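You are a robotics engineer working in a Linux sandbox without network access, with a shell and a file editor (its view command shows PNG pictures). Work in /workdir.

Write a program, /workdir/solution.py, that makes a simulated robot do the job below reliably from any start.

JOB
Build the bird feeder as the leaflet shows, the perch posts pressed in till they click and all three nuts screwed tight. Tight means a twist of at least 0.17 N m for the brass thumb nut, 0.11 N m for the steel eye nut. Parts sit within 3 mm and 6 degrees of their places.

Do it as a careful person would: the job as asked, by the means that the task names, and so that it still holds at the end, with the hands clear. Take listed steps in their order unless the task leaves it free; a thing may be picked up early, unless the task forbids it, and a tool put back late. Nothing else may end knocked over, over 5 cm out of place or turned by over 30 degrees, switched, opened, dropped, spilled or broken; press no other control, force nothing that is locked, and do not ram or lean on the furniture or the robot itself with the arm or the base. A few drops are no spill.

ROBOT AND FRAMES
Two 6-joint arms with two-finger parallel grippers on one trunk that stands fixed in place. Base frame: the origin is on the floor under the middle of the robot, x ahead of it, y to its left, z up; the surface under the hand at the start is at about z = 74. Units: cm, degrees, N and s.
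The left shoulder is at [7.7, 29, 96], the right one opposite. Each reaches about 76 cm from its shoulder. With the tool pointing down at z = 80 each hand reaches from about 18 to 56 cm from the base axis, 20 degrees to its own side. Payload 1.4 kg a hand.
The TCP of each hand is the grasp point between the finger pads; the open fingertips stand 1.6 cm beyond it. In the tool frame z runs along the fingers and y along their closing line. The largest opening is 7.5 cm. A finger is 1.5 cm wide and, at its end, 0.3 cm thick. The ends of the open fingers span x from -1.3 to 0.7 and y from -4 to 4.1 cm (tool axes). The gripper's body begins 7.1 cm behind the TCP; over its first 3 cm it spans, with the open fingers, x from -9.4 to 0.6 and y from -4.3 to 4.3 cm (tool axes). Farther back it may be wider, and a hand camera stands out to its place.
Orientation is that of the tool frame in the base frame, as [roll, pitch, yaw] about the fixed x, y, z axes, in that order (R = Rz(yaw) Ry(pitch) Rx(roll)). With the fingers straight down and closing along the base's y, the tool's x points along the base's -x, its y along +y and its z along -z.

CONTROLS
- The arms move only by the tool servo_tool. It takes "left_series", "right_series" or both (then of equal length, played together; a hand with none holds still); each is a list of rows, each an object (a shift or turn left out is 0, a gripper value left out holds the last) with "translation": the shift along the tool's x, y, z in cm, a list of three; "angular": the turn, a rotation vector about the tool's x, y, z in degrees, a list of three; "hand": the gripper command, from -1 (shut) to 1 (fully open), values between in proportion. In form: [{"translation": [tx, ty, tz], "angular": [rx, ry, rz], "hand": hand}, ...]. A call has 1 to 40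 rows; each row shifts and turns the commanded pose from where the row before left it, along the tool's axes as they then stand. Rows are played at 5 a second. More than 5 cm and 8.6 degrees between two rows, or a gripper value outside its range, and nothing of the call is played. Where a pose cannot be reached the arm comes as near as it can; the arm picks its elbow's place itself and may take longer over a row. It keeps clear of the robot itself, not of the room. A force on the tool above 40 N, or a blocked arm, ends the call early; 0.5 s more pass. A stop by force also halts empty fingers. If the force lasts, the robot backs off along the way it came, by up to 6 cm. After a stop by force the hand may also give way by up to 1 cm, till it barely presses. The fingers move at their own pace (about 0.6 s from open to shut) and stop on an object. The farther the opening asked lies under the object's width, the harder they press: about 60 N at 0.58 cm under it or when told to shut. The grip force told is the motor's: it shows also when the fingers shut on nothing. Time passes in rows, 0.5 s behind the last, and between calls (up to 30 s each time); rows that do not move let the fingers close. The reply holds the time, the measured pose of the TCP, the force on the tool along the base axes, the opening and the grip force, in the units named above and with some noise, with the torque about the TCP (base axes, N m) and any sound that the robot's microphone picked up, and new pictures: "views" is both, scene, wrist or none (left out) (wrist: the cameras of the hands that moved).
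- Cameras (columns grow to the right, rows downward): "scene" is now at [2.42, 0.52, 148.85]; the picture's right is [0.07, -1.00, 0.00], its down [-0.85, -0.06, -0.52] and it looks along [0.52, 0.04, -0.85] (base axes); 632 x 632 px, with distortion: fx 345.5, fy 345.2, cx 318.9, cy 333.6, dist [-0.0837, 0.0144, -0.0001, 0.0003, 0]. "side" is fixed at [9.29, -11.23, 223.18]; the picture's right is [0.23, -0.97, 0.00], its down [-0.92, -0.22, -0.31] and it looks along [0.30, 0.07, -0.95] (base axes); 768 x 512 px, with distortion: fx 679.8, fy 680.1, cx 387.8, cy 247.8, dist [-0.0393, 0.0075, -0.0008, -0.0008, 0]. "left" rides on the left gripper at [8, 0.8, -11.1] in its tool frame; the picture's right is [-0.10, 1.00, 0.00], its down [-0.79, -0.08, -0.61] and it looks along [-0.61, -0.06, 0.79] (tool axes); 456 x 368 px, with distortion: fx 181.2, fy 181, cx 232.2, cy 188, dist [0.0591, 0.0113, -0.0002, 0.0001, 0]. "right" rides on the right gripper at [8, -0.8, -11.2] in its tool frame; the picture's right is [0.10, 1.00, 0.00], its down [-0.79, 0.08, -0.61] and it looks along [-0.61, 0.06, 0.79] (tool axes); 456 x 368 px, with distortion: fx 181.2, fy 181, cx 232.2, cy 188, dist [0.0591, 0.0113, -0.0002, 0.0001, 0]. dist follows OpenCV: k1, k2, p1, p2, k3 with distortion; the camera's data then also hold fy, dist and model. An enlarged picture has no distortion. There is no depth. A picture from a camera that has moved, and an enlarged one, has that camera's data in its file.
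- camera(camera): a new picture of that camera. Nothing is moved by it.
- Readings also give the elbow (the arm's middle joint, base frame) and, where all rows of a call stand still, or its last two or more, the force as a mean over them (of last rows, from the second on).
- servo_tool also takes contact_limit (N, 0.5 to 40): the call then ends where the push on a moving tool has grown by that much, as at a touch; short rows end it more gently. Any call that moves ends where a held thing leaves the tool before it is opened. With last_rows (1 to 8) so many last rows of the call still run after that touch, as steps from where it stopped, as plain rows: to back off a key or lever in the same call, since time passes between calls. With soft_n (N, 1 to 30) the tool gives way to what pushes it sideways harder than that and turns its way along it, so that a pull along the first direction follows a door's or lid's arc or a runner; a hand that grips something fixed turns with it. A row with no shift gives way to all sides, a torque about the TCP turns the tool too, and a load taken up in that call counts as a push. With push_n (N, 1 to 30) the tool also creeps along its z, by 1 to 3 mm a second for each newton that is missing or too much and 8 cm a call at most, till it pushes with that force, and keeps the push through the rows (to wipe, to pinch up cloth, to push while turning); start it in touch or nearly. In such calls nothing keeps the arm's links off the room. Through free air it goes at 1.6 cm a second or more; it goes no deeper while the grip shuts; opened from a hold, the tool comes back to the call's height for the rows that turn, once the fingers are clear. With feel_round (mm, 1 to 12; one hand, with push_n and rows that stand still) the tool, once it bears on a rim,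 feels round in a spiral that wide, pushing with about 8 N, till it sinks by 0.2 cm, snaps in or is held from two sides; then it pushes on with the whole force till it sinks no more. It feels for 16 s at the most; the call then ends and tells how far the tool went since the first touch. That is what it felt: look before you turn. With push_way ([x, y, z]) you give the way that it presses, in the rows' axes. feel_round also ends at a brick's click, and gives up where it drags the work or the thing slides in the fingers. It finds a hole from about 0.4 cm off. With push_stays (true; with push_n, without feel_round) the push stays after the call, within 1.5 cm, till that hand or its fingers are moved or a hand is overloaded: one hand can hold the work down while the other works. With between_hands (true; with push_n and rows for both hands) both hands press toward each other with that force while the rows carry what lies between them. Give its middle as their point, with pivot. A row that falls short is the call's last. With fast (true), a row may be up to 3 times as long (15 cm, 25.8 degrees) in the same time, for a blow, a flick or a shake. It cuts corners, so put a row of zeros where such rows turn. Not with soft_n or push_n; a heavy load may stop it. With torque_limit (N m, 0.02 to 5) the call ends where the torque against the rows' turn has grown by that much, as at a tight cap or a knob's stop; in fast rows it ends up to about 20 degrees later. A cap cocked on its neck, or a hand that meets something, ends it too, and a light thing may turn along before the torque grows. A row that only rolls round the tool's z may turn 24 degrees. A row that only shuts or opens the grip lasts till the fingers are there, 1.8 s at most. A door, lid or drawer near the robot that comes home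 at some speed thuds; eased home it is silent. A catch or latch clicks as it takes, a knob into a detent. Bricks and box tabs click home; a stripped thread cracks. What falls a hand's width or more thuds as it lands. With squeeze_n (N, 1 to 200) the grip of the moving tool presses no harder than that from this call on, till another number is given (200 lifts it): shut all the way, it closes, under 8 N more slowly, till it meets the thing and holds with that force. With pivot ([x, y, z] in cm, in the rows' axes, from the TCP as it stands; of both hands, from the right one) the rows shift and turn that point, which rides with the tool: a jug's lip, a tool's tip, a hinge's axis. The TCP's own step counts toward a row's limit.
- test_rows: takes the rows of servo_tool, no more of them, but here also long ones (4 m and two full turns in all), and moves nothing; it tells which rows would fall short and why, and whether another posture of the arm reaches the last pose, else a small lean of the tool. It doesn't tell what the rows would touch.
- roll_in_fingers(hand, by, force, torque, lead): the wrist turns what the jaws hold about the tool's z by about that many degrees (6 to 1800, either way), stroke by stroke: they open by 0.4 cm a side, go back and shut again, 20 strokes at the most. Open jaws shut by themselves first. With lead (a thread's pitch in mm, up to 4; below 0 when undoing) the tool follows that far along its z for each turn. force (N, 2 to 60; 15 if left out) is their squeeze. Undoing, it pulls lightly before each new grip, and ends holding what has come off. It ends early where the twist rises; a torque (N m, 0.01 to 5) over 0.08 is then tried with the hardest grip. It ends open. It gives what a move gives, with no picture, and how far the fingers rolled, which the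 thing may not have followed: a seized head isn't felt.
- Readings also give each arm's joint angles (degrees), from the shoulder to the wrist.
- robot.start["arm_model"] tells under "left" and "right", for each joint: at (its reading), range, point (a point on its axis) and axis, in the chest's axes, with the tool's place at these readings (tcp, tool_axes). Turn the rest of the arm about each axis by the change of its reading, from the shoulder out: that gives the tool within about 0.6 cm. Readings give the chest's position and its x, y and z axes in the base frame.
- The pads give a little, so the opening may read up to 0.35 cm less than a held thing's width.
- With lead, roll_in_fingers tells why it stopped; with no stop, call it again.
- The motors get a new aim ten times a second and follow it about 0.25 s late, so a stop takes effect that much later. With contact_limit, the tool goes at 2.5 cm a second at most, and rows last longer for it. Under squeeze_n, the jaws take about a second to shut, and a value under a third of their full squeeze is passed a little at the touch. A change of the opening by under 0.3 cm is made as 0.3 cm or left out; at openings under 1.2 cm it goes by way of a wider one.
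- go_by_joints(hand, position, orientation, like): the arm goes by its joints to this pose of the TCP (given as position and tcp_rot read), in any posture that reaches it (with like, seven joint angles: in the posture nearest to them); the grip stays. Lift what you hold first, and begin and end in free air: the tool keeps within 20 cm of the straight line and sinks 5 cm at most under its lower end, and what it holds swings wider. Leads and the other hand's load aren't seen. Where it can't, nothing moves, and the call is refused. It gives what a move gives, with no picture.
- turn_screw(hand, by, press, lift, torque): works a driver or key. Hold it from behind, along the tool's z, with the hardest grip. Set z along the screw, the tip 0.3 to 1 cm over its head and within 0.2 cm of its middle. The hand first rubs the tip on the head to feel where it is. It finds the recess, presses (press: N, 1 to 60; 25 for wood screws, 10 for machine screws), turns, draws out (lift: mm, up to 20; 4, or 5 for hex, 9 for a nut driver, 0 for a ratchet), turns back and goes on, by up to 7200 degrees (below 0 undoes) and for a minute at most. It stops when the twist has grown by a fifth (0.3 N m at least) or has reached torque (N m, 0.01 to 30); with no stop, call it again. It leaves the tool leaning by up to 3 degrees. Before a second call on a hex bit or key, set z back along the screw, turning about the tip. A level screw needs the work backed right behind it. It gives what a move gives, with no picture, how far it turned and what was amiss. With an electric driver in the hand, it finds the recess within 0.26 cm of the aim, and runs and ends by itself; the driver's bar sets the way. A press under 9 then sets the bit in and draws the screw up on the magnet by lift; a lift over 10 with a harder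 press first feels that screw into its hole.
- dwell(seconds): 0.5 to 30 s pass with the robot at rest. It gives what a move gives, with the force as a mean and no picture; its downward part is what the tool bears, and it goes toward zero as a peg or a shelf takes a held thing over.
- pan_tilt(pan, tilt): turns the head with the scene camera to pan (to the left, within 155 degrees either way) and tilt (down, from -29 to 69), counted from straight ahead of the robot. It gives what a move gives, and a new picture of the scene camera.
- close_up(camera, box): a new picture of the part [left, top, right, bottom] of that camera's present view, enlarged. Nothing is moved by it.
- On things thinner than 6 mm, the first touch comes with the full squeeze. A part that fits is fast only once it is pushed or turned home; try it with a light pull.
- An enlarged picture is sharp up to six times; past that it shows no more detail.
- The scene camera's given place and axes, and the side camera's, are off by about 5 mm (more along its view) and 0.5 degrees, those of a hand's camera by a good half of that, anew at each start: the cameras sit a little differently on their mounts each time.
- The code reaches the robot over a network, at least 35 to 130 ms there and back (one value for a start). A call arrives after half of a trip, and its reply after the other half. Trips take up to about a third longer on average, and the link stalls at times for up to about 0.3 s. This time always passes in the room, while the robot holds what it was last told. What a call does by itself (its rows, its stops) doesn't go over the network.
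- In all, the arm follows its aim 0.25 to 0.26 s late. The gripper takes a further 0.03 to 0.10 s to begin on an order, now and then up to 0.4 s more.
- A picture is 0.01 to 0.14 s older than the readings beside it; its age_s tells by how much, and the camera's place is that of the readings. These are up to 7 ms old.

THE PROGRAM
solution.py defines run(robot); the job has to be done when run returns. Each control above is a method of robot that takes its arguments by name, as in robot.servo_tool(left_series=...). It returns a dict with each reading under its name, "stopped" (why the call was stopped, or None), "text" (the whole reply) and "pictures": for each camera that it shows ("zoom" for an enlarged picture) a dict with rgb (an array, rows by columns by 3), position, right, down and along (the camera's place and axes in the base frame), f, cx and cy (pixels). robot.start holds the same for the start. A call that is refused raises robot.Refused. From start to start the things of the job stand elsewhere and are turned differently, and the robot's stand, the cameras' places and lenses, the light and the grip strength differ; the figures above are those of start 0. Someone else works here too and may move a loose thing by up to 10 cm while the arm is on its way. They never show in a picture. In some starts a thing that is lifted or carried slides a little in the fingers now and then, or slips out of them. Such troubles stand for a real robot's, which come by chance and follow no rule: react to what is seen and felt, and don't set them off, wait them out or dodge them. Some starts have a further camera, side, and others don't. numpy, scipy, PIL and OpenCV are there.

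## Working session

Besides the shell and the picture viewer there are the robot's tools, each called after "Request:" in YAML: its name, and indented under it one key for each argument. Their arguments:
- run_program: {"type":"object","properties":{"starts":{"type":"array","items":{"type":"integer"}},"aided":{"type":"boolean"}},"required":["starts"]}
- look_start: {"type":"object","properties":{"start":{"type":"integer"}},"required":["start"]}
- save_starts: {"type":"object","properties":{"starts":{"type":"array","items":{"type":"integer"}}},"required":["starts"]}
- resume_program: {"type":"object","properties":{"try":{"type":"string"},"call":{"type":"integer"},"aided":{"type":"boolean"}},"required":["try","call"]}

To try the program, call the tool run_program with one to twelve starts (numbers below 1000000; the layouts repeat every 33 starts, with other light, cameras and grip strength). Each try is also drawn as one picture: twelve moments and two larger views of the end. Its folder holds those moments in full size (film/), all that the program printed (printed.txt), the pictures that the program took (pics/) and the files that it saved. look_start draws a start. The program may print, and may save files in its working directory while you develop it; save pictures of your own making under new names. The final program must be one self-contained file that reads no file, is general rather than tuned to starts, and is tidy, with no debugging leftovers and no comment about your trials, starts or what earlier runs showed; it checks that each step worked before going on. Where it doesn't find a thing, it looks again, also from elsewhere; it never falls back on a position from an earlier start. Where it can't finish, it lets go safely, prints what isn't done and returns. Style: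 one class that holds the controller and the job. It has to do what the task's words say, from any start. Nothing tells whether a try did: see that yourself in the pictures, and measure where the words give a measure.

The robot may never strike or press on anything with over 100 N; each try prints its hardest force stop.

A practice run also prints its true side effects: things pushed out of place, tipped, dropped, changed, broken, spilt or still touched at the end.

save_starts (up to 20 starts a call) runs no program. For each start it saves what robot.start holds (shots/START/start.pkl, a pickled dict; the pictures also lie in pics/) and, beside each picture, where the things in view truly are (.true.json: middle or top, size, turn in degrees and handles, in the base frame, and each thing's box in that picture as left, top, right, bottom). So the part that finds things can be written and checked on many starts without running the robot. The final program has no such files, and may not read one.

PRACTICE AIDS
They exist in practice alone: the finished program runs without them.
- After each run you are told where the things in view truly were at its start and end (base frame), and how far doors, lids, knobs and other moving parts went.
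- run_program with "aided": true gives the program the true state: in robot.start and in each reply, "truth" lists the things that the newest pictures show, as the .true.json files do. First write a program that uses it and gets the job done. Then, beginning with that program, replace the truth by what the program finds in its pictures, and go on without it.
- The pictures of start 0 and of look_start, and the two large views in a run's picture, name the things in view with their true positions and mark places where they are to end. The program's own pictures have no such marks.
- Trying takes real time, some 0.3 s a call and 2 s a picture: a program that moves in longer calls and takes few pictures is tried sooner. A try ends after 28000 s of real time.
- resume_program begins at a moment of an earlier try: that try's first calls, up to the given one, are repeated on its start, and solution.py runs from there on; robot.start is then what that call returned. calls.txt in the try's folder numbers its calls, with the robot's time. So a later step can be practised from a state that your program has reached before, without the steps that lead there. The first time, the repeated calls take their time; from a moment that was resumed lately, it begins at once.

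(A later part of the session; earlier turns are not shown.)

```bash
cd /workdir && cat src/20_fit.py src/25_find.py src/27_grips.py
```

```text
# ---------------------------------------------------------------- fitting shapes to pictures
# Poses here are those of a thing in the camera's frame; pictures are free of distortion.

NOTHING = np.zeros((0, 14, 4))
CONTRAST = dict(glass=0.06, drab=0.08)    # the step in tone that makes half an edge, for materials with faint ones


def camera_pose(picture):
    u, _, v = np.linalg.svd(np.c_[picture['right'], picture['down'], picture['along']])
    return frame(u @ v, picture['position'])


def pixels(picture, P):
    ray = P[..., :2] / np.maximum(P[..., 2:], 0.5)
    if 'dist' in picture:
        r2 = np.minimum((ray ** 2).sum(-1, keepdims=True), 4)
        ray = ray * (1 + picture['dist'][0] * r2 + picture['dist'][1] * r2 ** 2)
    return ray * picture['f'] + [picture['cx'], picture['cy']]


def hidden(P, solids):
    """Which points have a solid between them and the origin."""
    if not len(solids) or not len(P):
        return np.zeros(len(P), bool)
    S = solids.astype(np.float32)
    rate = (P.astype(np.float32) @ S[..., :3].reshape(-1, 3).T).reshape(len(P), *S.shape[:2])
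    rate[np.abs(rate) < 1e-6] = 1e-6
    t = -S[..., 3] / rate
    enter, leave = np.where(rate < 0, t, -np.inf).max(2), np.where(rate > 0, t, np.inf).min(2)
    return ((enter < leave) & (enter < 1) & (leave > 0)).any(1)


def visible_edges(picture, shape, T, others):
    """Edge points in sight, their normals in the picture, which are on the outline, and their rows."""
    E = shape['edges']
    sight = unit(E[:, :3] - inv(T)[:3, 3])
    across = unit(np.cross(E[:, 3:6], sight))
    P = E[:, :3] + across * E[:, 12:]
    facing = -np.einsum('nfk,nk->nf', E[:, 6:12].reshape(-1, 2, 3), sight)
    round_body = E[:, 12] != 0
    C = apply(T, P)
    uv = pixels(picture, C)
    size = np.array(picture['rgb'].shape[1::-1])
    i = np.flatnonzero((round_body | (facing.max(1) > 0.08)) & (C[:, 2] > 2) & (uv > 3).all(1) & (uv < size - 4).all(1)
                       & (np.abs((E[:, 3:6] * sight).sum(1)) < 0.97))
    i = i[~hidden(C[i], np.concatenate([moved_solids(T, shape['solids'], -shape['shrink']), others]))]
    outward = across[i] * np.sign(E[i, 12:] + ((E[i, 6:9] + E[i, 9:12]) * across[i]).sum(1, keepdims=True))
    along = unit(pixels(picture, apply(T, P[i] + 0.01 * E[i, 3:6])) - uv[i])
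    normals = along[:, ::-1] * [-1, 1]
    normals *= np.where((normals * (pixels(picture, apply(T, P[i] + 0.01 * outward)) - uv[i])).sum(1) < 0, -1, 1)[:, None]
    return P[i], normals, (round_body | (facing.min(1) < 0))[i], i


def pixel_rates(picture, T, P):
    """How the points' pixels move with the six-vector of the pose."""
    C = apply(T, P)
    A = np.zeros((len(P), 2, 3))
    A[:, 0, 0] = A[:, 1, 1] = picture['f'] / C[:, 2]
    A[:, :, 2] = -picture['f'] * C[:, :2] / C[:, 2:] ** 2
    A = A @ T[:3, :3]
    return np.concatenate([A, np.cross(P[:, None], A)], 2)


def tones(picture):
    """Log brightness, red against blue, and green against both."""
    if 'tones' not in picture:
        g = np.log(cv2.GaussianBlur(picture['rgb'].astype(np.float32), (0, 0), 0.7) + 25)
        picture['tones'] = np.dstack([g.mean(2), 1.5 * (g[..., 0] - g[..., 2]), 2 * g[..., 1] - g[..., 0] - g[..., 2]])
    return picture['tones']


def edge_maps(picture, level):
    """Edge strength (0 to 1) for eight directions, in a picture made `level` times smaller."""
    if level not in picture:
        small = cv2.resize(tones(picture), None, fx=1 / level, fy=1 / level, interpolation=cv2.INTER_AREA)
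        gx, gy = cv2.Sobel(small, cv2.CV_32F, 1, 0) / 4, cv2.Sobel(small, cv2.CV_32F, 0, 1) / 4
        a, b = (gx * gx - gy * gy).sum(2), 2 * (gx * gy).sum(2)
        power = [np.maximum(a * float(np.cos(t)) + b * float(np.sin(t)), 0) for t in np.arange(8) * np.pi / 4]
        picture[level] = np.array([cv2.GaussianBlur(e / (e + 0.02), (0, 0), 0.8) for e in power])
    return picture[level]


def rough_poses(picture, shape, T, cov, others, rng):
    """The few best poses within the covariance, by an annealed random search."""
    P, normals = visible_edges(picture, shape, T, others)[:2]
    if len(P) < 8:
        return [T]
    some = rng.permutation(len(P))[:160]
    P, normals = P[some], normals[some]
    J = pixel_rates(picture, T, P)
    H = np.einsum('nai,naj->ij', J, J) / len(P)
    doubt = np.sqrt(np.trace(H @ cov))
    if doubt < 2:
        return [T]
    uv = pixels(picture, apply(T, P))
    way = np.round(np.arctan2(normals[:, 1], normals[:, 0]) * 8 / np.pi).astype(int) % 8
    prior, best, scatter = np.linalg.inv(cov), np.zeros((1, 6)), 1.5 * cov
    for level in [n for n in (8, 4, 2) if n < max(doubt / 3, 2.1)]:
        maps = edge_maps(picture, level)
        for narrow in (1.0, 0.6):
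            tried = np.repeat(best, 900 // len(best), 0)
            tried = np.vstack([best, tried + rng.multivariate_normal(np.zeros(6), scatter, len(tried), check_valid='ignore')])
            at = ((uv.ravel() + tried @ J.reshape(-1, 6).T).reshape(len(tried), -1, 2) + 0.5) / level
            at = np.clip(at, 0, np.array(maps.shape[:0:-1]) - 1).astype(np.int32)
            score = maps[way, at[..., 1], at[..., 0]].mean(1) - 0.004 * ((tried @ prior) * tried).sum(1)
            best = tried[np.argsort(-score)[:30]]
            scatter = np.linalg.inv(prior + H / (level * narrow) ** 2)
    distinct = []
    for d in best:
        if all((d - e) @ H @ (d - e) > 16 for e in distinct):
            distinct.append(d)
    return [T @ step(d) for d in distinct[:3]] + [T]


def sample(image, uv):
    uv = uv.astype(np.float32)
    return cv2.remap(image, uv[..., 0], uv[..., 1], cv2.INTER_LINEAR, borderMode=cv2.BORDER_REPLICATE)


def edge_peaks(picture, uv, normals, reach, contrast=0.11):
    """Offsets and strengths (0 to 1) of the edges that cross each normal."""
    across = normals[:, None] * np.arange(-reach - 2, reach + 3)[:, None]
    along = normals[:, ::-1] * [-1, 1]
    strip = sum(sample(tones(picture), (uv + along * k)[:, None] + across) for k in (-1.5, 0, 1.5)) / 3
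    g = np.linalg.norm(strip[:, 2:] - strip[:, :-2], axis=2)
    a, b, c = g[:, :-2], g[:, 1:-1], g[:, 2:]
    peak = (b >= a) & (b > c)
    offsets = np.arange(-reach, reach + 1) + np.where(peak, 0.5 * (a - c) / np.minimum(a - 2 * b + c, -1e-6), 0)
    return offsets, np.where(peak, b * b / (b * b + contrast ** 2), 0)


def refine_pose(picture, shape, T, expected, cov, others, widths=(4, 2, 1)):
    """Draws the edges onto the picture's.  Gives the pose, how well it fits, and what the picture
    alone says about it (information matrix and vector)."""
    prior = np.linalg.inv(cov)
    for width in widths:
        P, normals, outline, _ = visible_edges(picture, shape, T, others)
        if len(P) < 8:
            return dict(pose=T, score=0.0, count=len(P))
        C = apply(T, P)
        J = np.einsum('na,nai->ni', normals, pixel_rates(picture, T, P))
        fuzz = max(1.0, 0.02 * picture['f'] / np.median(C[:, 2]))
        width = max(width, fuzz)
        offsets, strength = edge_peaks(picture, pixels(picture, C), normals, int(3 * width + 1), CONTRAST.get(shape['colour'], 0.11))
        d, off = np.zeros(6), delta(expected, T)
        for _ in range(6):
            w = strength * np.exp(-0.5 * ((offsets - (J @ d)[:, None]) / width) ** 2)
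            total = w.sum(1)
            aim = (w * offsets).sum(1) / (total + 1e-9)
            weight = min(1, 40 / len(P)) / (0.6 * width) ** 2 * total / (total + 0.25)
            H, b = (J.T * weight) @ J, J.T @ (weight * aim)
            d = np.linalg.solve(H + prior, b - prior @ off)
        T = T @ step(d)
    off = delta(expected, T)
    return dict(pose=T, score=w.max(1).mean(), count=len(P), info=H, pull=b - H @ d, odd=off @ prior @ off,
                inside=(pixels(picture, C) - (2 + 4 * fuzz) * normals)[outline | ~outline.any()])


def fit_pose(picture, shape, T, cov, others, rng):
    fits = [refine_pose(picture, shape, start, T, cov, others) for start in rough_poses(picture, shape, T, cov, others, rng)]
    return max(fits, key=lambda f: f['score'] - 0.002 * f.get('odd', 0))



# ---------------------------------------------------------------- finding shapes in pictures

def endless(picture):
    """A picture's camera without the picture's borders."""
    return dict(f=picture['f'], rgb=np.broadcast_to(0, (40000, 40000, 3)), cx=20000, cy=20000)


def mosaic(whole, tiles):
    """Pastes enlarged pictures over one that was taken from the same place and shows them all."""
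    f = min(tile['f'] for tile in tiles)
    k = f / whole['f']
    size = tuple(int(n * k) for n in whole['rgb'].shape[1::-1])
    joined = dict(rgb=np.zeros(size[::-1] + (3,), np.uint8), f=f, cx=k * whole['cx'], cy=k * whole['cy'], camera=whole['camera'])
    for t in [whole] + tiles:
        k = f / t['f']
        M = np.array([[k, 0, joined['cx'] - k * t['cx']], [0, k, joined['cy'] - k * t['cy']]])
        cv2.warpAffine(t['rgb'], M, size, joined['rgb'], cv2.INTER_LINEAR, cv2.BORDER_REPLICATE if t is whole else cv2.BORDER_TRANSPARENT)
    return joined


def ground(picture, view, uv, z):
    """Where the rays of some pixels meet a level plane; `view` is the camera's pose."""
    uv = np.asarray(uv, float)
    ray = np.concatenate([(uv - [picture['cx'], picture['cy']]) / picture['f'], np.ones(uv.shape[:-1] + (1,))], -1)
    ray = ray @ view[:3, :3].T
    return view[:3, 3] + ray * (z - view[2, 3]) / np.minimum(ray[..., 2:], -1e-3)


def likeness(relative_tones, colour):
    mean, deviation = np.array(COLOURS[colour], np.float32)
    return np.exp(-0.125 * (((relative_tones - mean) / deviation) ** 2).sum(-1) ** 2)


def standing_out(picture, scale):
    """Where a picture (`scale` pixels to the cm) has sharp edges or is brighter than its surroundings."""
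    bright = tones(picture)[..., 0]
    coarse = cv2.resize(bright, None, fx=2 / scale, fy=2 / scale, interpolation=cv2.INTER_AREA)
    round_about = cv2.medianBlur(np.uint8(80 * (coarse - 3)), 21) / np.float32(80) + 3
    sharp = np.abs(bright - cv2.GaussianBlur(bright, (0, 0), 0.15 * scale)) > 0.07
    found = cv2.medianBlur(np.uint8(sharp | (bright > cv2.resize(round_about, bright.shape[::-1]) + 0.17)), 3)
    return cv2.morphologyEx(found, cv2.MORPH_CLOSE, np.ones((int(0.7 * scale) | 1,) * 2, np.uint8))


def blot(mask, picture, P, value=0, grow=0):
    """Paints the outline of some points (camera frame) into a mask."""
    if (P[:, 2] > 1).any():
        outline = cv2.convexHull(np.clip(pixels(picture, P), -9000, 9000).astype(np.int32))
        cv2.fillConvexPoly(mask, outline, value)
        cv2.polylines(mask, [outline], True, value, 1 + 2 * int(grow))


def patches(mask, join):
    """Area and box (left, top, right, bottom) of a mask's patches, the largest first."""
    joined = cv2.dilate(mask.astype(np.uint8), np.ones((2 * join + 1,) * 2, np.uint8))
    count, labels, stats, _ = cv2.connectedComponentsWithStats(joined)
    areas = np.bincount(labels[mask], minlength=count)
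    return [(areas[k], np.r_[stats[k, :2], stats[k, :2] + stats[k, 2:4]]) for k in 1 + np.argsort(-areas[1:])]


def match_shape(picture, view, shape, rest_poses, window, like, free):
    """Tries a shape at all headings and places in a window.  Gives (score, pose in the room), the best first."""
    middle = ground(picture, view, (window[:2] + window[2:]) / 2, TABLE + apply(rest_poses[0], shape['middle'])[2])
    scale = picture['f'] / apply(inv(view), middle)[2]
    radius = scale * np.linalg.norm(shape['size']) / 2
    level = int(np.clip(2 ** np.round(np.log2(radius ** 0.5 / 2.6)), 1, 8))
    pad = int(1.5 * radius / level) + 3
    low, high = (window[:2] // level).astype(int), (window[2:] // level).astype(int) + 1

    def cut(image, outside):
        image = np.pad(image[max(low[1] - pad, 0):high[1] + pad, max(low[0] - pad, 0):high[0] + pad],
                       [(max(pad - low[1], 0), 2 * pad), (max(pad - low[0], 0), 2 * pad)], constant_values=outside)
        return np.lib.stride_tricks.sliding_window_view(image, (high - low)[::-1])

    def small(image):
        return cv2.resize(image.astype(np.float32), None, fx=1 / level, fy=1 / level, interpolation=cv2.INTER_AREA)

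    known = small(free)
    edges = [cut(m * known + 0.25 * (1 - known), 0.25) for m in edge_maps(picture, level)]
    colour = cut(small(like) * known + 0.4 * (1 - known), 0.4)
    centre, found = pixels(picture, apply(inv(view), middle)), []
    for rest in rest_poses:
        upright = np.hypot(*rest[2, :2]) < 0.01
        span = shape['headings'] if upright else 360
        for yaw in np.linspace(-span / 2, span / 2, int(np.ceil(span * DEG * radius / (2.0 * level))), endpoint=False):
            T = shift(middle[0], middle[1], TABLE) @ turn(2, yaw) @ rest
            P, normals, outline, _ = visible_edges(endless(picture), shape, inv(view) @ T, NOTHING)
            if outline.sum() < 12:
                continue
            some = np.unique(np.linspace(0, len(P) - 1, 110).astype(int))
            at = (pixels(picture, apply(inv(view) @ T, P[some])) - centre) / level + pad
            normals, outline = normals[some], outline[some]
            ways = np.round(np.arctan2(normals[:, 1], normals[:, 0]) * 8 / np.pi).astype(int) % 8
            score = sum(edges[w][v, u] for w, (u, v) in zip(ways, np.clip(np.round(at), 0, 2 * pad).astype(int))) / len(some)
            inside = (at - 1.3 * normals - pad) * np.resize([1, 1, 0.5], len(at))[:, None] + pad
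            for points, weight in ((inside, 0.4), (at + 2.5 * normals, -0.2)):
                points = np.clip(np.round(points[outline][::2]), 0, 2 * pad).astype(int)
                score += weight * sum(colour[v, u] for u, v in points) / len(points)
            best = np.unravel_index(score.argmax(), score.shape)
            place = ground(picture, view, (low + best[::-1] + 0.5) * level - 0.5, middle[2])
            found.append((score[best], shift(*(place - middle)) @ T))
    return sorted(found, key=lambda f: -f[0])


# ---------------------------------------------------------------- grips and places

def along(offsets, z, width, penalty):
    return [((u * s, 0, z), Y, width, penalty * u) for u in offsets for s in ((1, -1) if u else (1,))]


# Where each kind may be pinched: point, closing axis, width, and how much worse that is than the best.
GRIPS = dict(pan=along((0, 2, 3.5, 4.7), 1.45, 3.96, 0.1) + [((u, 0, 1.3), X, 0.15, 1.6) for u in (5.63, -5.63)]
             + [((0, v, 1.3), Y, 0.15, 2.0) for v in (1.91, -1.91)],
             wedge=along((0, 2, 3.5, 4.7), 1.35, 3.94, 0.12),
             post=[((0, 0, z), X, 1.59, 0) for z in (1.75, 2.1)] + [((0, 0, 2.03), UP, 4.05, 0.6)],
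             rail=along((0, 2.5, 5), 0.6, 1.8, 0.15), cup=[((0, 0, 2.35), X, 4.82, 0)],
             roof=along((0, 2, 4.5), 5.15, 2.4, 0.5), bar=along((0, 2.5, 4.5), 0.5, 1.98, 0.15),
             end=[((0, 0, 11.3), X, 1.79, 0)] + [((0, y, 10), X, 1.79, 0.2) for y in (2.6, -2.6)],
             pane=along((0, 2.5, 4.5), 6.8, 0.3, 0.12), thumb=[((0, 0, 0.95), X, 2.46, 0)],
             eye=[((0, 0, 3.2), Y, 0.66, 0), ((0, 0, 0.55), X, 2.0, 0), ((0, 0, 2.15), UP, 4.3, 2)]
             + [((0, 0, 2.69), turn(1, a)[:3, 0], 3.22, 1.5) for a in (0, 20, -20, 40, -40)],
             holder=along((0, 2, 4), 0.8, 3.4, 0.1), rack=[((u, 0, 1.3), X, 0.86, 0) for u in (12.03, -12.03)],
             floor=[((0, v, 1.35), Y, 2.48, 0) for v in (8.26, -8.26)] + [((u, 0, 1.35), X, 1.05, 0) for u in (14.48, -14.48)])
HOLLOW = dict(floor=0.97, rack=0.6)    # how high the bottoms of their recesses are
# For turning a nut: the fingers' opening, the height of their pinch, and the twist (N m) to end with.
WRENCH = dict(thumb=(3.3, 1.1, 0.26), eye=(4.3, 2.8, 0.19))
PITCH = 0.1

# Points of the pads (x, z) that may take the pinch, the best first, each with its cost.
PAD = np.array([(-0.1, 0.2), (-0.1, 0.5), (-0.1, 0.8), (0.2, 0.8), (-0.5, 0.8), (-0.1, 1.05), (0.2, 1.05), (-0.45, 1.05),
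                (-0.1, 1.25), (0.25, 1.25), (-0.45, 1.25), (0.35, 1.38)])
PAD = np.c_[PAD, 0.8 * PAD[:, 1] + 0.5 * np.abs(PAD[:, 0] + 0.1) + 3 * np.maximum(PAD[:, 1] - 1.1, 0)]


def fitting(poses, keep_above, rises, x=0.0, y=0.0):
    return Fitting(poses, keep_above, rises, np.unique([(x, y, 0), (-x, -y, 0)], axis=0))


# For each kind, in the leaflet's order: its places on the floor, the height on the part that fingers must stay above there,
# the heights above the place at which it meets a hole, rod or groove, and its points that meet them.
Fitting = collections.namedtuple('Fitting', 'poses keep_above rises feet')
PLACES = dict(wedge=fitting([shift(0, 0, 0.97)], 0.8, [0.73], 5.7),
              pan=fitting([shift(0, v, 0.97) for v in (4.9, -4.9)], 0.8, [0.73], 5.7),
              post=fitting([shift(u, v, 0.97) for u in (10, -10) for v in (8.2, -8.2)], 0.78, [0.73]),
              rail=fitting([shift(0, v, 3.74) for v in (8.2, -8.2)], 0, [1.28], 10),
              cup=fitting([shift(u, 0, 0.97) for u in (11.8, -11.8)], 0.8, [0.73]),
              end=fitting([turn(2, a) @ shift(-7.4, 0, 0.97) for a in (0, 180)], 1.4, [15.93, 0.73], 0, 4.4),
              pane=fitting([shift(0, v, 3.97) for v in (3.39, -3.39)], 1.4, [8.0], 6.9),
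              roof=fitting([shift(0, 0, 9.77)], 4.45, [3.43], 7.4), bar=fitting([shift(0, 0, 15.27)], 0, [1.63], 7.4),
              thumb=fitting([shift(u, 0, 16.06) for u in (7.4, -7.4)], 0.3, [0.84]), eye=fitting([shift(0, 0, 16.06)], 0, [0.8]))


def alike(name):
    """The turns that leave a thing looking the same."""
    return turn(2, np.arange(0, 360, 15 if kind(name) in ROUND else SHAPES[kind(name)]['headings']))


def grasps(name, planes, pads=PAD):
    """Tool poses in a part's frame, each as deep as some planes (normal, height) under the fingers allow;
    with their widths and costs."""
    found = []
    for point, y, width, cost in GRIPS[kind(name)]:
        z = unit(np.cross(y, Y if abs(y[1]) < 0.5 else X))
        sides = alike(name) if kind(name) in ROUND and not y[2] else turn(2, [0, 180])[:2 - bool(y[2])]
        G = shift(*point) @ sides @ frame(np.c_[np.cross(y, z), y, z], np.zeros(3))
        G = (np.concatenate([G, G @ turn(2, 180)]) if y[2] else G)[:, None] @ turn(1, np.arange(0, 360, 5))
        G = G.reshape(-1, 1, 4, 4) @ np.array([shift(-x, 0, -z) for x, z, _ in pads])
        fine = np.ones(G.shape[:2], bool)
        for normal, height in planes:
            lean = np.abs(G[..., :3, 1] @ normal)
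            lowest = (carried(G.reshape(-1, 4, 4), FINGER_CORNERS * [1, 0, 1]) @ normal).min(1).reshape(fine.shape)
            lowest -= np.where(lean > 0.45, lean * (width / 2 + 0.85), 0)
            fine &= (lowest > height + 0.13) & (G[..., :3, 2] @ normal < -0.4) & ((lean < 0.2) | ((lean > 0.45) & (name == 'wedge')))
        costs = np.where(fine, cost + pads[:, 2], np.inf)
        found += [(g[c.argmin()], width, c.min()) for g, c in zip(G, costs) if c.min() < np.inf]
    return [np.array(column) for column in zip(*found)] or [np.zeros((0, 4, 4)), np.zeros(0), np.zeros(0)]


def slanted(T, widths, pinch_height, skews, tips):
    """Tool poses turned about the vertical and tipped sideways against their grasps, which a light part
    follows as the fingers shut; with the openings that they need and their costs."""
    skew, tip = (a.ravel() for a in np.meshgrid(skews, tips))
    facing = turn(2, heading(T[:, :3, 1].T) - 90)
    facing[:, :3, 3] = carried(T, np.array([[0, 0, 1.0]]))[:, 0]
    S = facing[:, None] @ turn(2, skew) @ turn(0, tip) @ (inv(facing) @ T)[:, None]
    a, b = np.abs(skew) * DEG, np.abs(tip) * DEG
    openings = np.minimum(widths[:, None] / np.cos(a) / np.cos(b) + 2.0 * np.tan(a) + 1.1, 7.5)
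    lowest = (S[..., 2, :3] @ (FINGER_CORNERS * [1, 0, 1]).T).min(-1) + S[..., 2, 3]
    rise = np.maximum(TABLE + 0.12 - lowest + np.abs(S[..., 2, 1]) * (openings / 2 + 0.3), 0) * (b > 0)
    S[..., 2, 3] += rise
    catches = ((b == 0) | (lowest + rise < pinch_height - 0.15)) & ((a == 0) | (widths[:, None] < 4))
    return S, openings, np.where(catches, 3.5 * a + 8 * b + (a + b > 0), np.inf)


def some_rows(stances, chosen):
    return dict(stances, **{key: stances[key][chosen] for key in ('poses', 'widths', 'cost', 'checked')})


def run_lengths(fine):
    """For each entry along the last axis, how many entries in a row are true from it backward, round the end."""
    return np.cumprod([np.roll(fine, k, -1) for k in range(fine.shape[-1])], 0).sum(0)


def ground_under(T, height=TABLE):
    """A level plane of the room as (normal, height) in the frame of a thing at T."""
    return T[2, :3], height - T[2, 3]
```

```bash
cd /workdir && cat src/30_class.py
```

```text
PARK = np.array([-120.0, 0, 125, 50, 90, 0])
AREA = box((16, 92), (-58, 58), (TABLE, TABLE + 8))
THINGS = ['floor', 'leaflet', 'roof', 'end 1', 'rack', 'end 2', 'pane 1', 'pane 2', 'holder', 'rail 1', 'rail 2', 'wedge',
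          'cup 1', 'cup 2', 'post 1', 'post 2', 'post 3', 'post 4', 'thumb 1', 'thumb 2', 'pan 1', 'pan 2', 'bar', 'eye']
SQUEEZE = dict(cup=15, pan=30, post=50, thumb=40, eye=40)
MATES = dict(rail='post', end='rod', pane='end', roof='rod', bar='rod', thumb='rod', eye='bar')
FASTENED = ('post',) + NUTS
STANDS = dict(end='rack', pane='rack', post='holder')
SLOTS = dict(end=[turn(2, a) @ shift(-10.6, 0, 0.6) for a in (0, 180)], pane=[shift(0, y, 0.6) for y in (2.8, -2.8)],
             post=[shift(x, 0, 0.6) for x in (-6.3, -2.1, 2.1, 6.3)])


class Trouble(Exception):
    """A step did not work."""


class FeederBuilder:
    """The controller of the two arms and the job."""

    def __init__(self, robot):
        self.robot = robot
        self.rng = np.random.default_rng(0)
        self.reply = robot.start
        self.lens = dict(robot.start['pictures'])
        self.reading = {h: self.tool_reading(h) for h in SIDE}
        self.command = dict(self.reading)
        self.angles = {h: joint_angles(h, self.reading[h]) for h in SIDE}
        self.width = {h: self.reply[h + '_width'] for h in SIDE}
        self.mount = {h: inv(self.reading[h]) @ camera_pose(self.lens[h]) for h in SIDE}
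        self.value, self.parent, self.index, self.cov = {}, {}, {}, np.zeros((0, 0))
        self.things, self.table_tone, self.table = [], {}, None
        self.seat, self.fast, self.home = {}, set(), {}    # fitted parts, fastened ones, stands' own places
        self.pinch, self.adrift, self.mirages, self.clicks, self.setbacks = {}, set(), [], 0, 0
        self.start_filter()

    def note(self, *words):
        """A hook for progress reports."""

    # ------------------------------------------------------------ the filter
    # Each entry is a pose relative to its parent (a thing, a hand or the room), except the joints'
    # errors.  A hand's true pose is base * arm(readings + errors) * local, where `local` takes up
    # what the arm's model leaves unexplained near the present posture.

    def start_filter(self):
        self.enter('scene', camera_pose(self.lens['scene']), spread((0.5, 0.5, 0.9), 0.5))
        for h, s in SIDE.items():
            at_shoulder = adjoint(shift(6, 30 * s, 96))
            self.enter(h + ' base', np.eye(4), at_shoulder @ spread(1.5, 0.7) @ at_shoulder.T)
            self.enter(h + ' joints', np.array([0, 0, -1.0, 0, 0, 0, 0, 0, 0.3, 0.6, 0.9, 0]),
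                       np.diag([0.7, 0.8, 1.2, 3.5, 2.5, 2.5, 0.01, 0.06, 0.2, 0.4, 0.8, 0.5]) ** 2)
            self.enter(h + ' local', np.eye(4), spread(0.1, 0.15))
            self.enter(h + ' eye', self.mount[h], spread(0.35, 0.3), h)
            now = self.angles[h]
            self.angles[h] = joint_angles(h, shift(35, 20 * s, 88) @ turn(1, 180))
            tool = self.pose(h)
            self.update(self.rates(h, None)[:3], delta(tool, links(h, self.angles[h])[-1])[:3], 0.7 ** 2 * np.eye(3))
            self.angles[h] = now

    def enter(self, name, value, cov, parent=None):
        """Sets an entry anew, with no tie to the others."""
        if name not in self.index:
            self.index[name] = slice(len(self.cov), len(self.cov) + len(cov))
            self.cov = np.pad(self.cov, (0, len(cov)))
        i = self.index[name]
        self.cov[i, :] = self.cov[:, i] = 0
        self.cov[i, i] = cov
        self.value[name], self.parent[name] = value, parent

    def attach(self, name, parent):
        """From now on a thing moves with this parent."""
        change = np.eye(len(self.cov))
        change[self.index[name]] = self.rates(name, parent)
        self.cov = change @ self.cov @ change.T
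        self.value[name], self.parent[name] = inv(self.pose(parent)) @ self.pose(name), parent

    def loosen(self, name, cov):
        self.cov[self.index[name], self.index[name]] += cov

    def joint_errors(self, hand, q):
        errors = self.value[hand + ' joints']
        return errors[:6] + errors[6:] * joint_loads(hand, links(hand, q))

    def pose(self, name):
        """The true pose of a thing, camera or hand in the room."""
        if name is None:
            return np.eye(4)
        if name in SIDE:
            return self.true_tool(name, self.angles[name])
        return self.pose(self.parent[name]) @ self.value[name]

    def true_tool(self, hand, q):
        return self.value[hand + ' base'] @ links(hand, q + self.joint_errors(hand, q))[-1] @ self.value[hand + ' local']

    def angles_for(self, hand, T):
        """The joint readings at which the tool truly is at T (one pose, or many with the present sag)."""
        q = joint_angles(hand, inv(self.value[hand + ' base']) @ T @ inv(self.value[hand + ' local']))
        rough = q - self.joint_errors(hand, self.angles[hand])
        return q - self.joint_errors(hand, rough) if q.ndim == 1 else rough

    def twists(self, name):
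        A = np.zeros((6, len(self.cov)))
        while name is not None and name not in SIDE:
            A[:, self.index[name]] = adjoint(self.pose(name))
            name = self.parent[name]
        if name is not None:
            q, base = self.angles[name], adjoint(self.value[name + ' base'])
            J = base @ joint_twists(name, links(name, q + self.joint_errors(name, q)))
            A[:, self.index[name + ' base']] = base
            A[:, self.index[name + ' joints']] = np.c_[J, J * joint_loads(name, links(name, q))]
            A[:, self.index[name + ' local']] = adjoint(self.pose(name))
        return A

    def rates(self, name, seen_from):
        """How a thing's pose relative to another changes with the filter's entries."""
        return adjoint(inv(self.pose(name))) @ (self.twists(name) - self.twists(seen_from))

    def doubt(self, name, seen_from):
        A = self.rates(name, seen_from)
        return A @ self.cov @ A.T

    def update(self, A, miss, noise, rounds=1, relinearise=None):
        before, change = dict(self.value), np.zeros(len(self.cov))
        for k in range(rounds):
            if k:
                A, miss = relinearise()
            gain = np.linalg.solve(A @ self.cov @ A.T + noise, A @ self.cov).T
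            change = gain @ (miss + A @ change)
            for name, i in self.index.items():
                self.value[name] = before[name] + change[i] if before[name].ndim == 1 else before[name] @ step(change[i])
        keep = np.eye(len(self.cov)) - gain @ A
        self.cov = keep @ self.cov @ keep.T + gain @ noise @ gain.T

    def measure(self, name, seen_from, T, noise):
        """Tells the filter that a thing's pose relative to another is T."""
        def linearise():
            return self.rates(name, seen_from), delta(inv(self.pose(seen_from)) @ self.pose(name), T)
        A, miss = linearise()
        self.update(A, miss, noise, 3 if np.linalg.norm(miss[3:]) > DEG else 1, linearise)

    def tool_reading(self, hand):
        R = Rotation.from_euler('xyz', self.reply[hand + '_tcp_rot'], degrees=True).as_matrix()
        return frame(R, self.reply[hand + '_position'])

    def arm_is_at(self, hand, reading):
        """Takes in a new reading; the farther the arm went, the less its local error still holds."""
        q = joint_angles(hand, reading)
        if np.isnan(q).any():
            q = np.delete(self.reply[hand + '_joint angles'], 2)
        went = np.linalg.norm(q - self.angles[hand])
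        self.reading[hand], self.angles[hand] = reading, q
        if went > 0.3:
            name, keep = hand + ' local', np.exp(-0.01 - went / 120 - (went / 60) ** 2)
            i = self.index[name]
            self.cov[i, :] *= keep
            self.cov[:, i] *= keep
            self.loosen(name, (1 - keep ** 2) * spread(0.1, 0.15))
            self.value[name] = step(keep * delta(np.eye(4), self.value[name]))

    # ------------------------------------------------------------ looking

    def eye(self, camera):
        return camera if camera == 'scene' else camera + ' eye'

    def shape(self, name):
        return fingers_shape(self.width[name]) if name in SIDE else SHAPES[kind(name)]

    def zoom(self, camera, points, margin=1.0):
        """An enlarged picture of some points of the room, or None if they are out of view."""
        lens = self.lens[camera]
        size = np.array(lens['rgb'].shape[1::-1])
        P = apply(inv(self.pose(self.eye(camera))), points)
        P = P[P[:, 2] > 2]
        if not len(P):
            return None
        uv = pixels(lens, P)
        pad = margin * lens['f'] / P[:, 2].min()
        low, high = np.clip(uv.min(0) - pad, 0, size), np.clip(uv.max(0) + pad, 0, size)
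        if (high - low).min() < 4:
            return None
        half = np.maximum((high - low) / 2, size / 12)
        middle = np.clip((low + high) / 2, half, size - half)
        corners = [int(round(v)) for v in np.r_[middle - half, middle + half]]
        picture = self.ask('close_up', camera=camera, box=corners)['pictures']['zoom']
        picture['camera'] = camera
        if camera in SIDE:
            self.arm_is_at(camera, camera_pose(picture) @ inv(self.mount[camera]))
        return picture

    def in_view(self, picture):
        """The things that may show in a picture, with their poses in its camera's frame."""
        view, size = inv(self.pose(self.eye(picture['camera']))), np.array(picture['rgb'].shape[1::-1])
        poses = {n: view @ self.pose(n) for n in self.things}
        corners = {n: pixels(picture, apply(T, self.shape(n)['corners'])) for n, T in poses.items()}
        return {n: poses[n] for n, uv in corners.items() if (uv.max(0) > 0).all() and (uv.min(0) < size).all()}

    def screens(self, picture, *names):
        """The solids, in the camera's frame, that may hide some things in a picture."""
        camera = picture['camera']
        view = inv(self.pose(self.eye(camera)))
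        solids = [moved_solids(T, self.shape(n)['solids'], 0.12 * (n in self.seat)) for n, T in self.in_view(picture).items() if n not in names]
        for h in SIDE:
            if h not in names:
                solids.append(moved_solids(view @ self.pose(h), gripper_solids(self.width[h]), 0.1 if h == camera else 0.5))
            if h != camera:
                solids.append(moved_solids(view, self.arm_solids(h)))
        return np.concatenate(solids + [moved_solids(view, PLATE_SOLID)])

    def arm_solids(self, hand):
        F = self.true_links(hand)
        return np.array([moved_solids(F[link], solid, 0.25) for link, _, solid in ARM_PIECES[hand]])

    def true_links(self, hand):
        q = self.angles[hand]
        return [self.value[hand + ' base'] @ F for F in links(hand, q + self.joint_errors(hand, q))[:-1]] + [self.pose(hand)]

    def fit(self, picture, name, T=None, extra=0.0):
        """Fits a thing near where it is expected, or near the pose T; `extra` widens the search."""
        eye, shape = self.eye(picture['camera']), self.shape(name)
        if T is None:
            T, cov = self.pose(name), self.doubt(name, eye)
        else:
            A = adjoint(inv(T)) @ self.twists(eye)
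            cov = A @ self.cov @ A.T
        T = inv(self.pose(eye)) @ T
        found = fit_pose(picture, shape, T, 2 * cov + spread(0.03, 0.1) + extra, self.screens(picture, name), self.rng)
        found['moved'] = np.linalg.norm(apply(found['pose'], shape['middle']) - apply(T, shape['middle']))
        found['colour'] = found['part'] = 0.0
        if found['score']:
            found['part'] = found['count'] / len(visible_edges(endless(picture), shape, found['pose'], NOTHING)[0])
            inside = sample(tones(picture), found['inside'][None])[0] - self.table_tone[picture['camera']]
            found['colour'] = likeness(inside, shape['colour']).mean() if shape['colour'] else 1.0
        return found

    def edge_on(self, picture, name):
        """Whether a picture shows a pane so narrow that it tells nothing about its place within its own plane."""
        return kind(name) == 'pane' and abs(unit((inv(self.pose(name)) @ self.pose(self.eye(picture['camera'])))[:3, 3] - 4 * UP)[1]) < 0.2

    def accept(self, picture, name, found, flaws=0.0):
        info, pull = found['info'].copy(), found['pull'].copy()
        if kind(name) in ROUND:
            info[5, :] = info[:, 5] = pull[5] = 0
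        noise = np.linalg.inv(info + np.linalg.inv(spread(20, 90)))
        flaws += spread((0.5, 0.01, 0.5), (0.03, 5, 0.03)) if self.edge_on(picture, name) else spread(0.01, 0.03)
        self.measure(name, self.eye(picture['camera']), found['pose'] @ step(noise @ pull), noise + flaws)

    # ------------------------------------------------------------ moving

    def ask(self, tool, **arguments):
        try:
            reply = getattr(self.robot, tool)(**arguments)
        except self.robot.Refused as refusal:
            raise Trouble(f'the robot refused a call: {refusal}') from refusal
        self.clicks += any(said.startswith('heard') and 'snap' in said for said in reply['text'].splitlines())
        return reply

    def call(self, tool, **arguments):
        self.reply = self.ask(tool, **arguments)
        for h in SIDE:
            if h + '_position' in self.reply:
                self.arm_is_at(h, self.tool_reading(h))
                self.width[h] = self.reply[h + '_width']
        return self.reply

    def play(self, ways, opening=None, **options):
        """Plays commanded poses, a list for each hand; gives why it stopped, or None."""
        count = max(len(way) for way in ways.values())
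        for first in range(0, count, 40):
            series, lines = {}, {}
            for h, way in ways.items():
                lines[h] = [self.command[h]] + (list(way) + [way[-1]] * count)[first:min(first + 40, count)]
                series[h + '_series'] = rows(lines[h][0], lines[h][1:])
                if opening is not None:
                    series[h + '_series'][0]['hand'] = float(np.clip(opening / 3.75 - 1, -1, 1))
            reply = self.call('servo_tool', **series, **options)
            trouble = reply['stopped'] or ('out of reach' in reply['text'] and 'out of reach')
            for h, line in lines.items():
                if not trouble:
                    self.command[h] = line[-1]
                elif 'lies on the row' in reply['text']:
                    self.command[h] = nearest_on(line, self.reading[h])
                else:
                    self.command[h] = self.reading[h]
            if trouble:
                self.adrift.update(ways)
                return trouble
            if any(self.has_slipped(h) for h in ways):
                raise Trouble('a part slipped out of the fingers')
        return None

    def held(self, hand):
        return next((n for n in self.things if self.parent[n] == hand), None)

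    def carrier(self, name):
        """The hand that a thing moves with, or None."""
        return name if name is None or name in SIDE else self.carrier(self.parent[name])

    def has_slipped(self, hand):
        return self.held(hand) is not None and self.width[hand] < min(0.4 * self.pinch[hand], 0.5)

    def joint_way(self, hand, waypoints, length=4.7, angle=8.2):
        """Commanded poses through some sets of joint readings, as few as the rows' limits allow."""
        last, q = self.command[hand], joint_angles(hand, self.command[hand])
        q = self.angles[hand] if np.isnan(q).any() else q
        dense = []
        for goal in waypoints:
            dense += list(np.linspace(q, goal, 2 + int(3 * np.abs(goal - q).max()))[1:])
            q = goal
        poses, way = links(hand, np.array(dense))[-1], []
        for T, following in zip(poses[:-1], poses[1:]):
            turned = np.arccos(np.clip((np.sum(last[:3, :3] * following[:3, :3]) - 1) / 2, -1, 1)) / DEG
            if np.linalg.norm(following[:3, 3] - last[:3, 3]) > length or turned > angle:
                way.append(T)
                last = T
        return way + [poses[-1]]

    def commanded(self, hand, T):
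        q = self.angles_for(hand, T)
        if np.isnan(q).any():
            raise Trouble(f'the {hand} arm is too short for a pose')
        return links(hand, q)[-1]

    def glide(self, hand, T, length=3.0, angle=6.0, **options):
        """Takes the tool straight to the true pose T."""
        return self.play({hand: straight(self.command[hand], self.commanded(hand, T), length, angle)}, **options)
```

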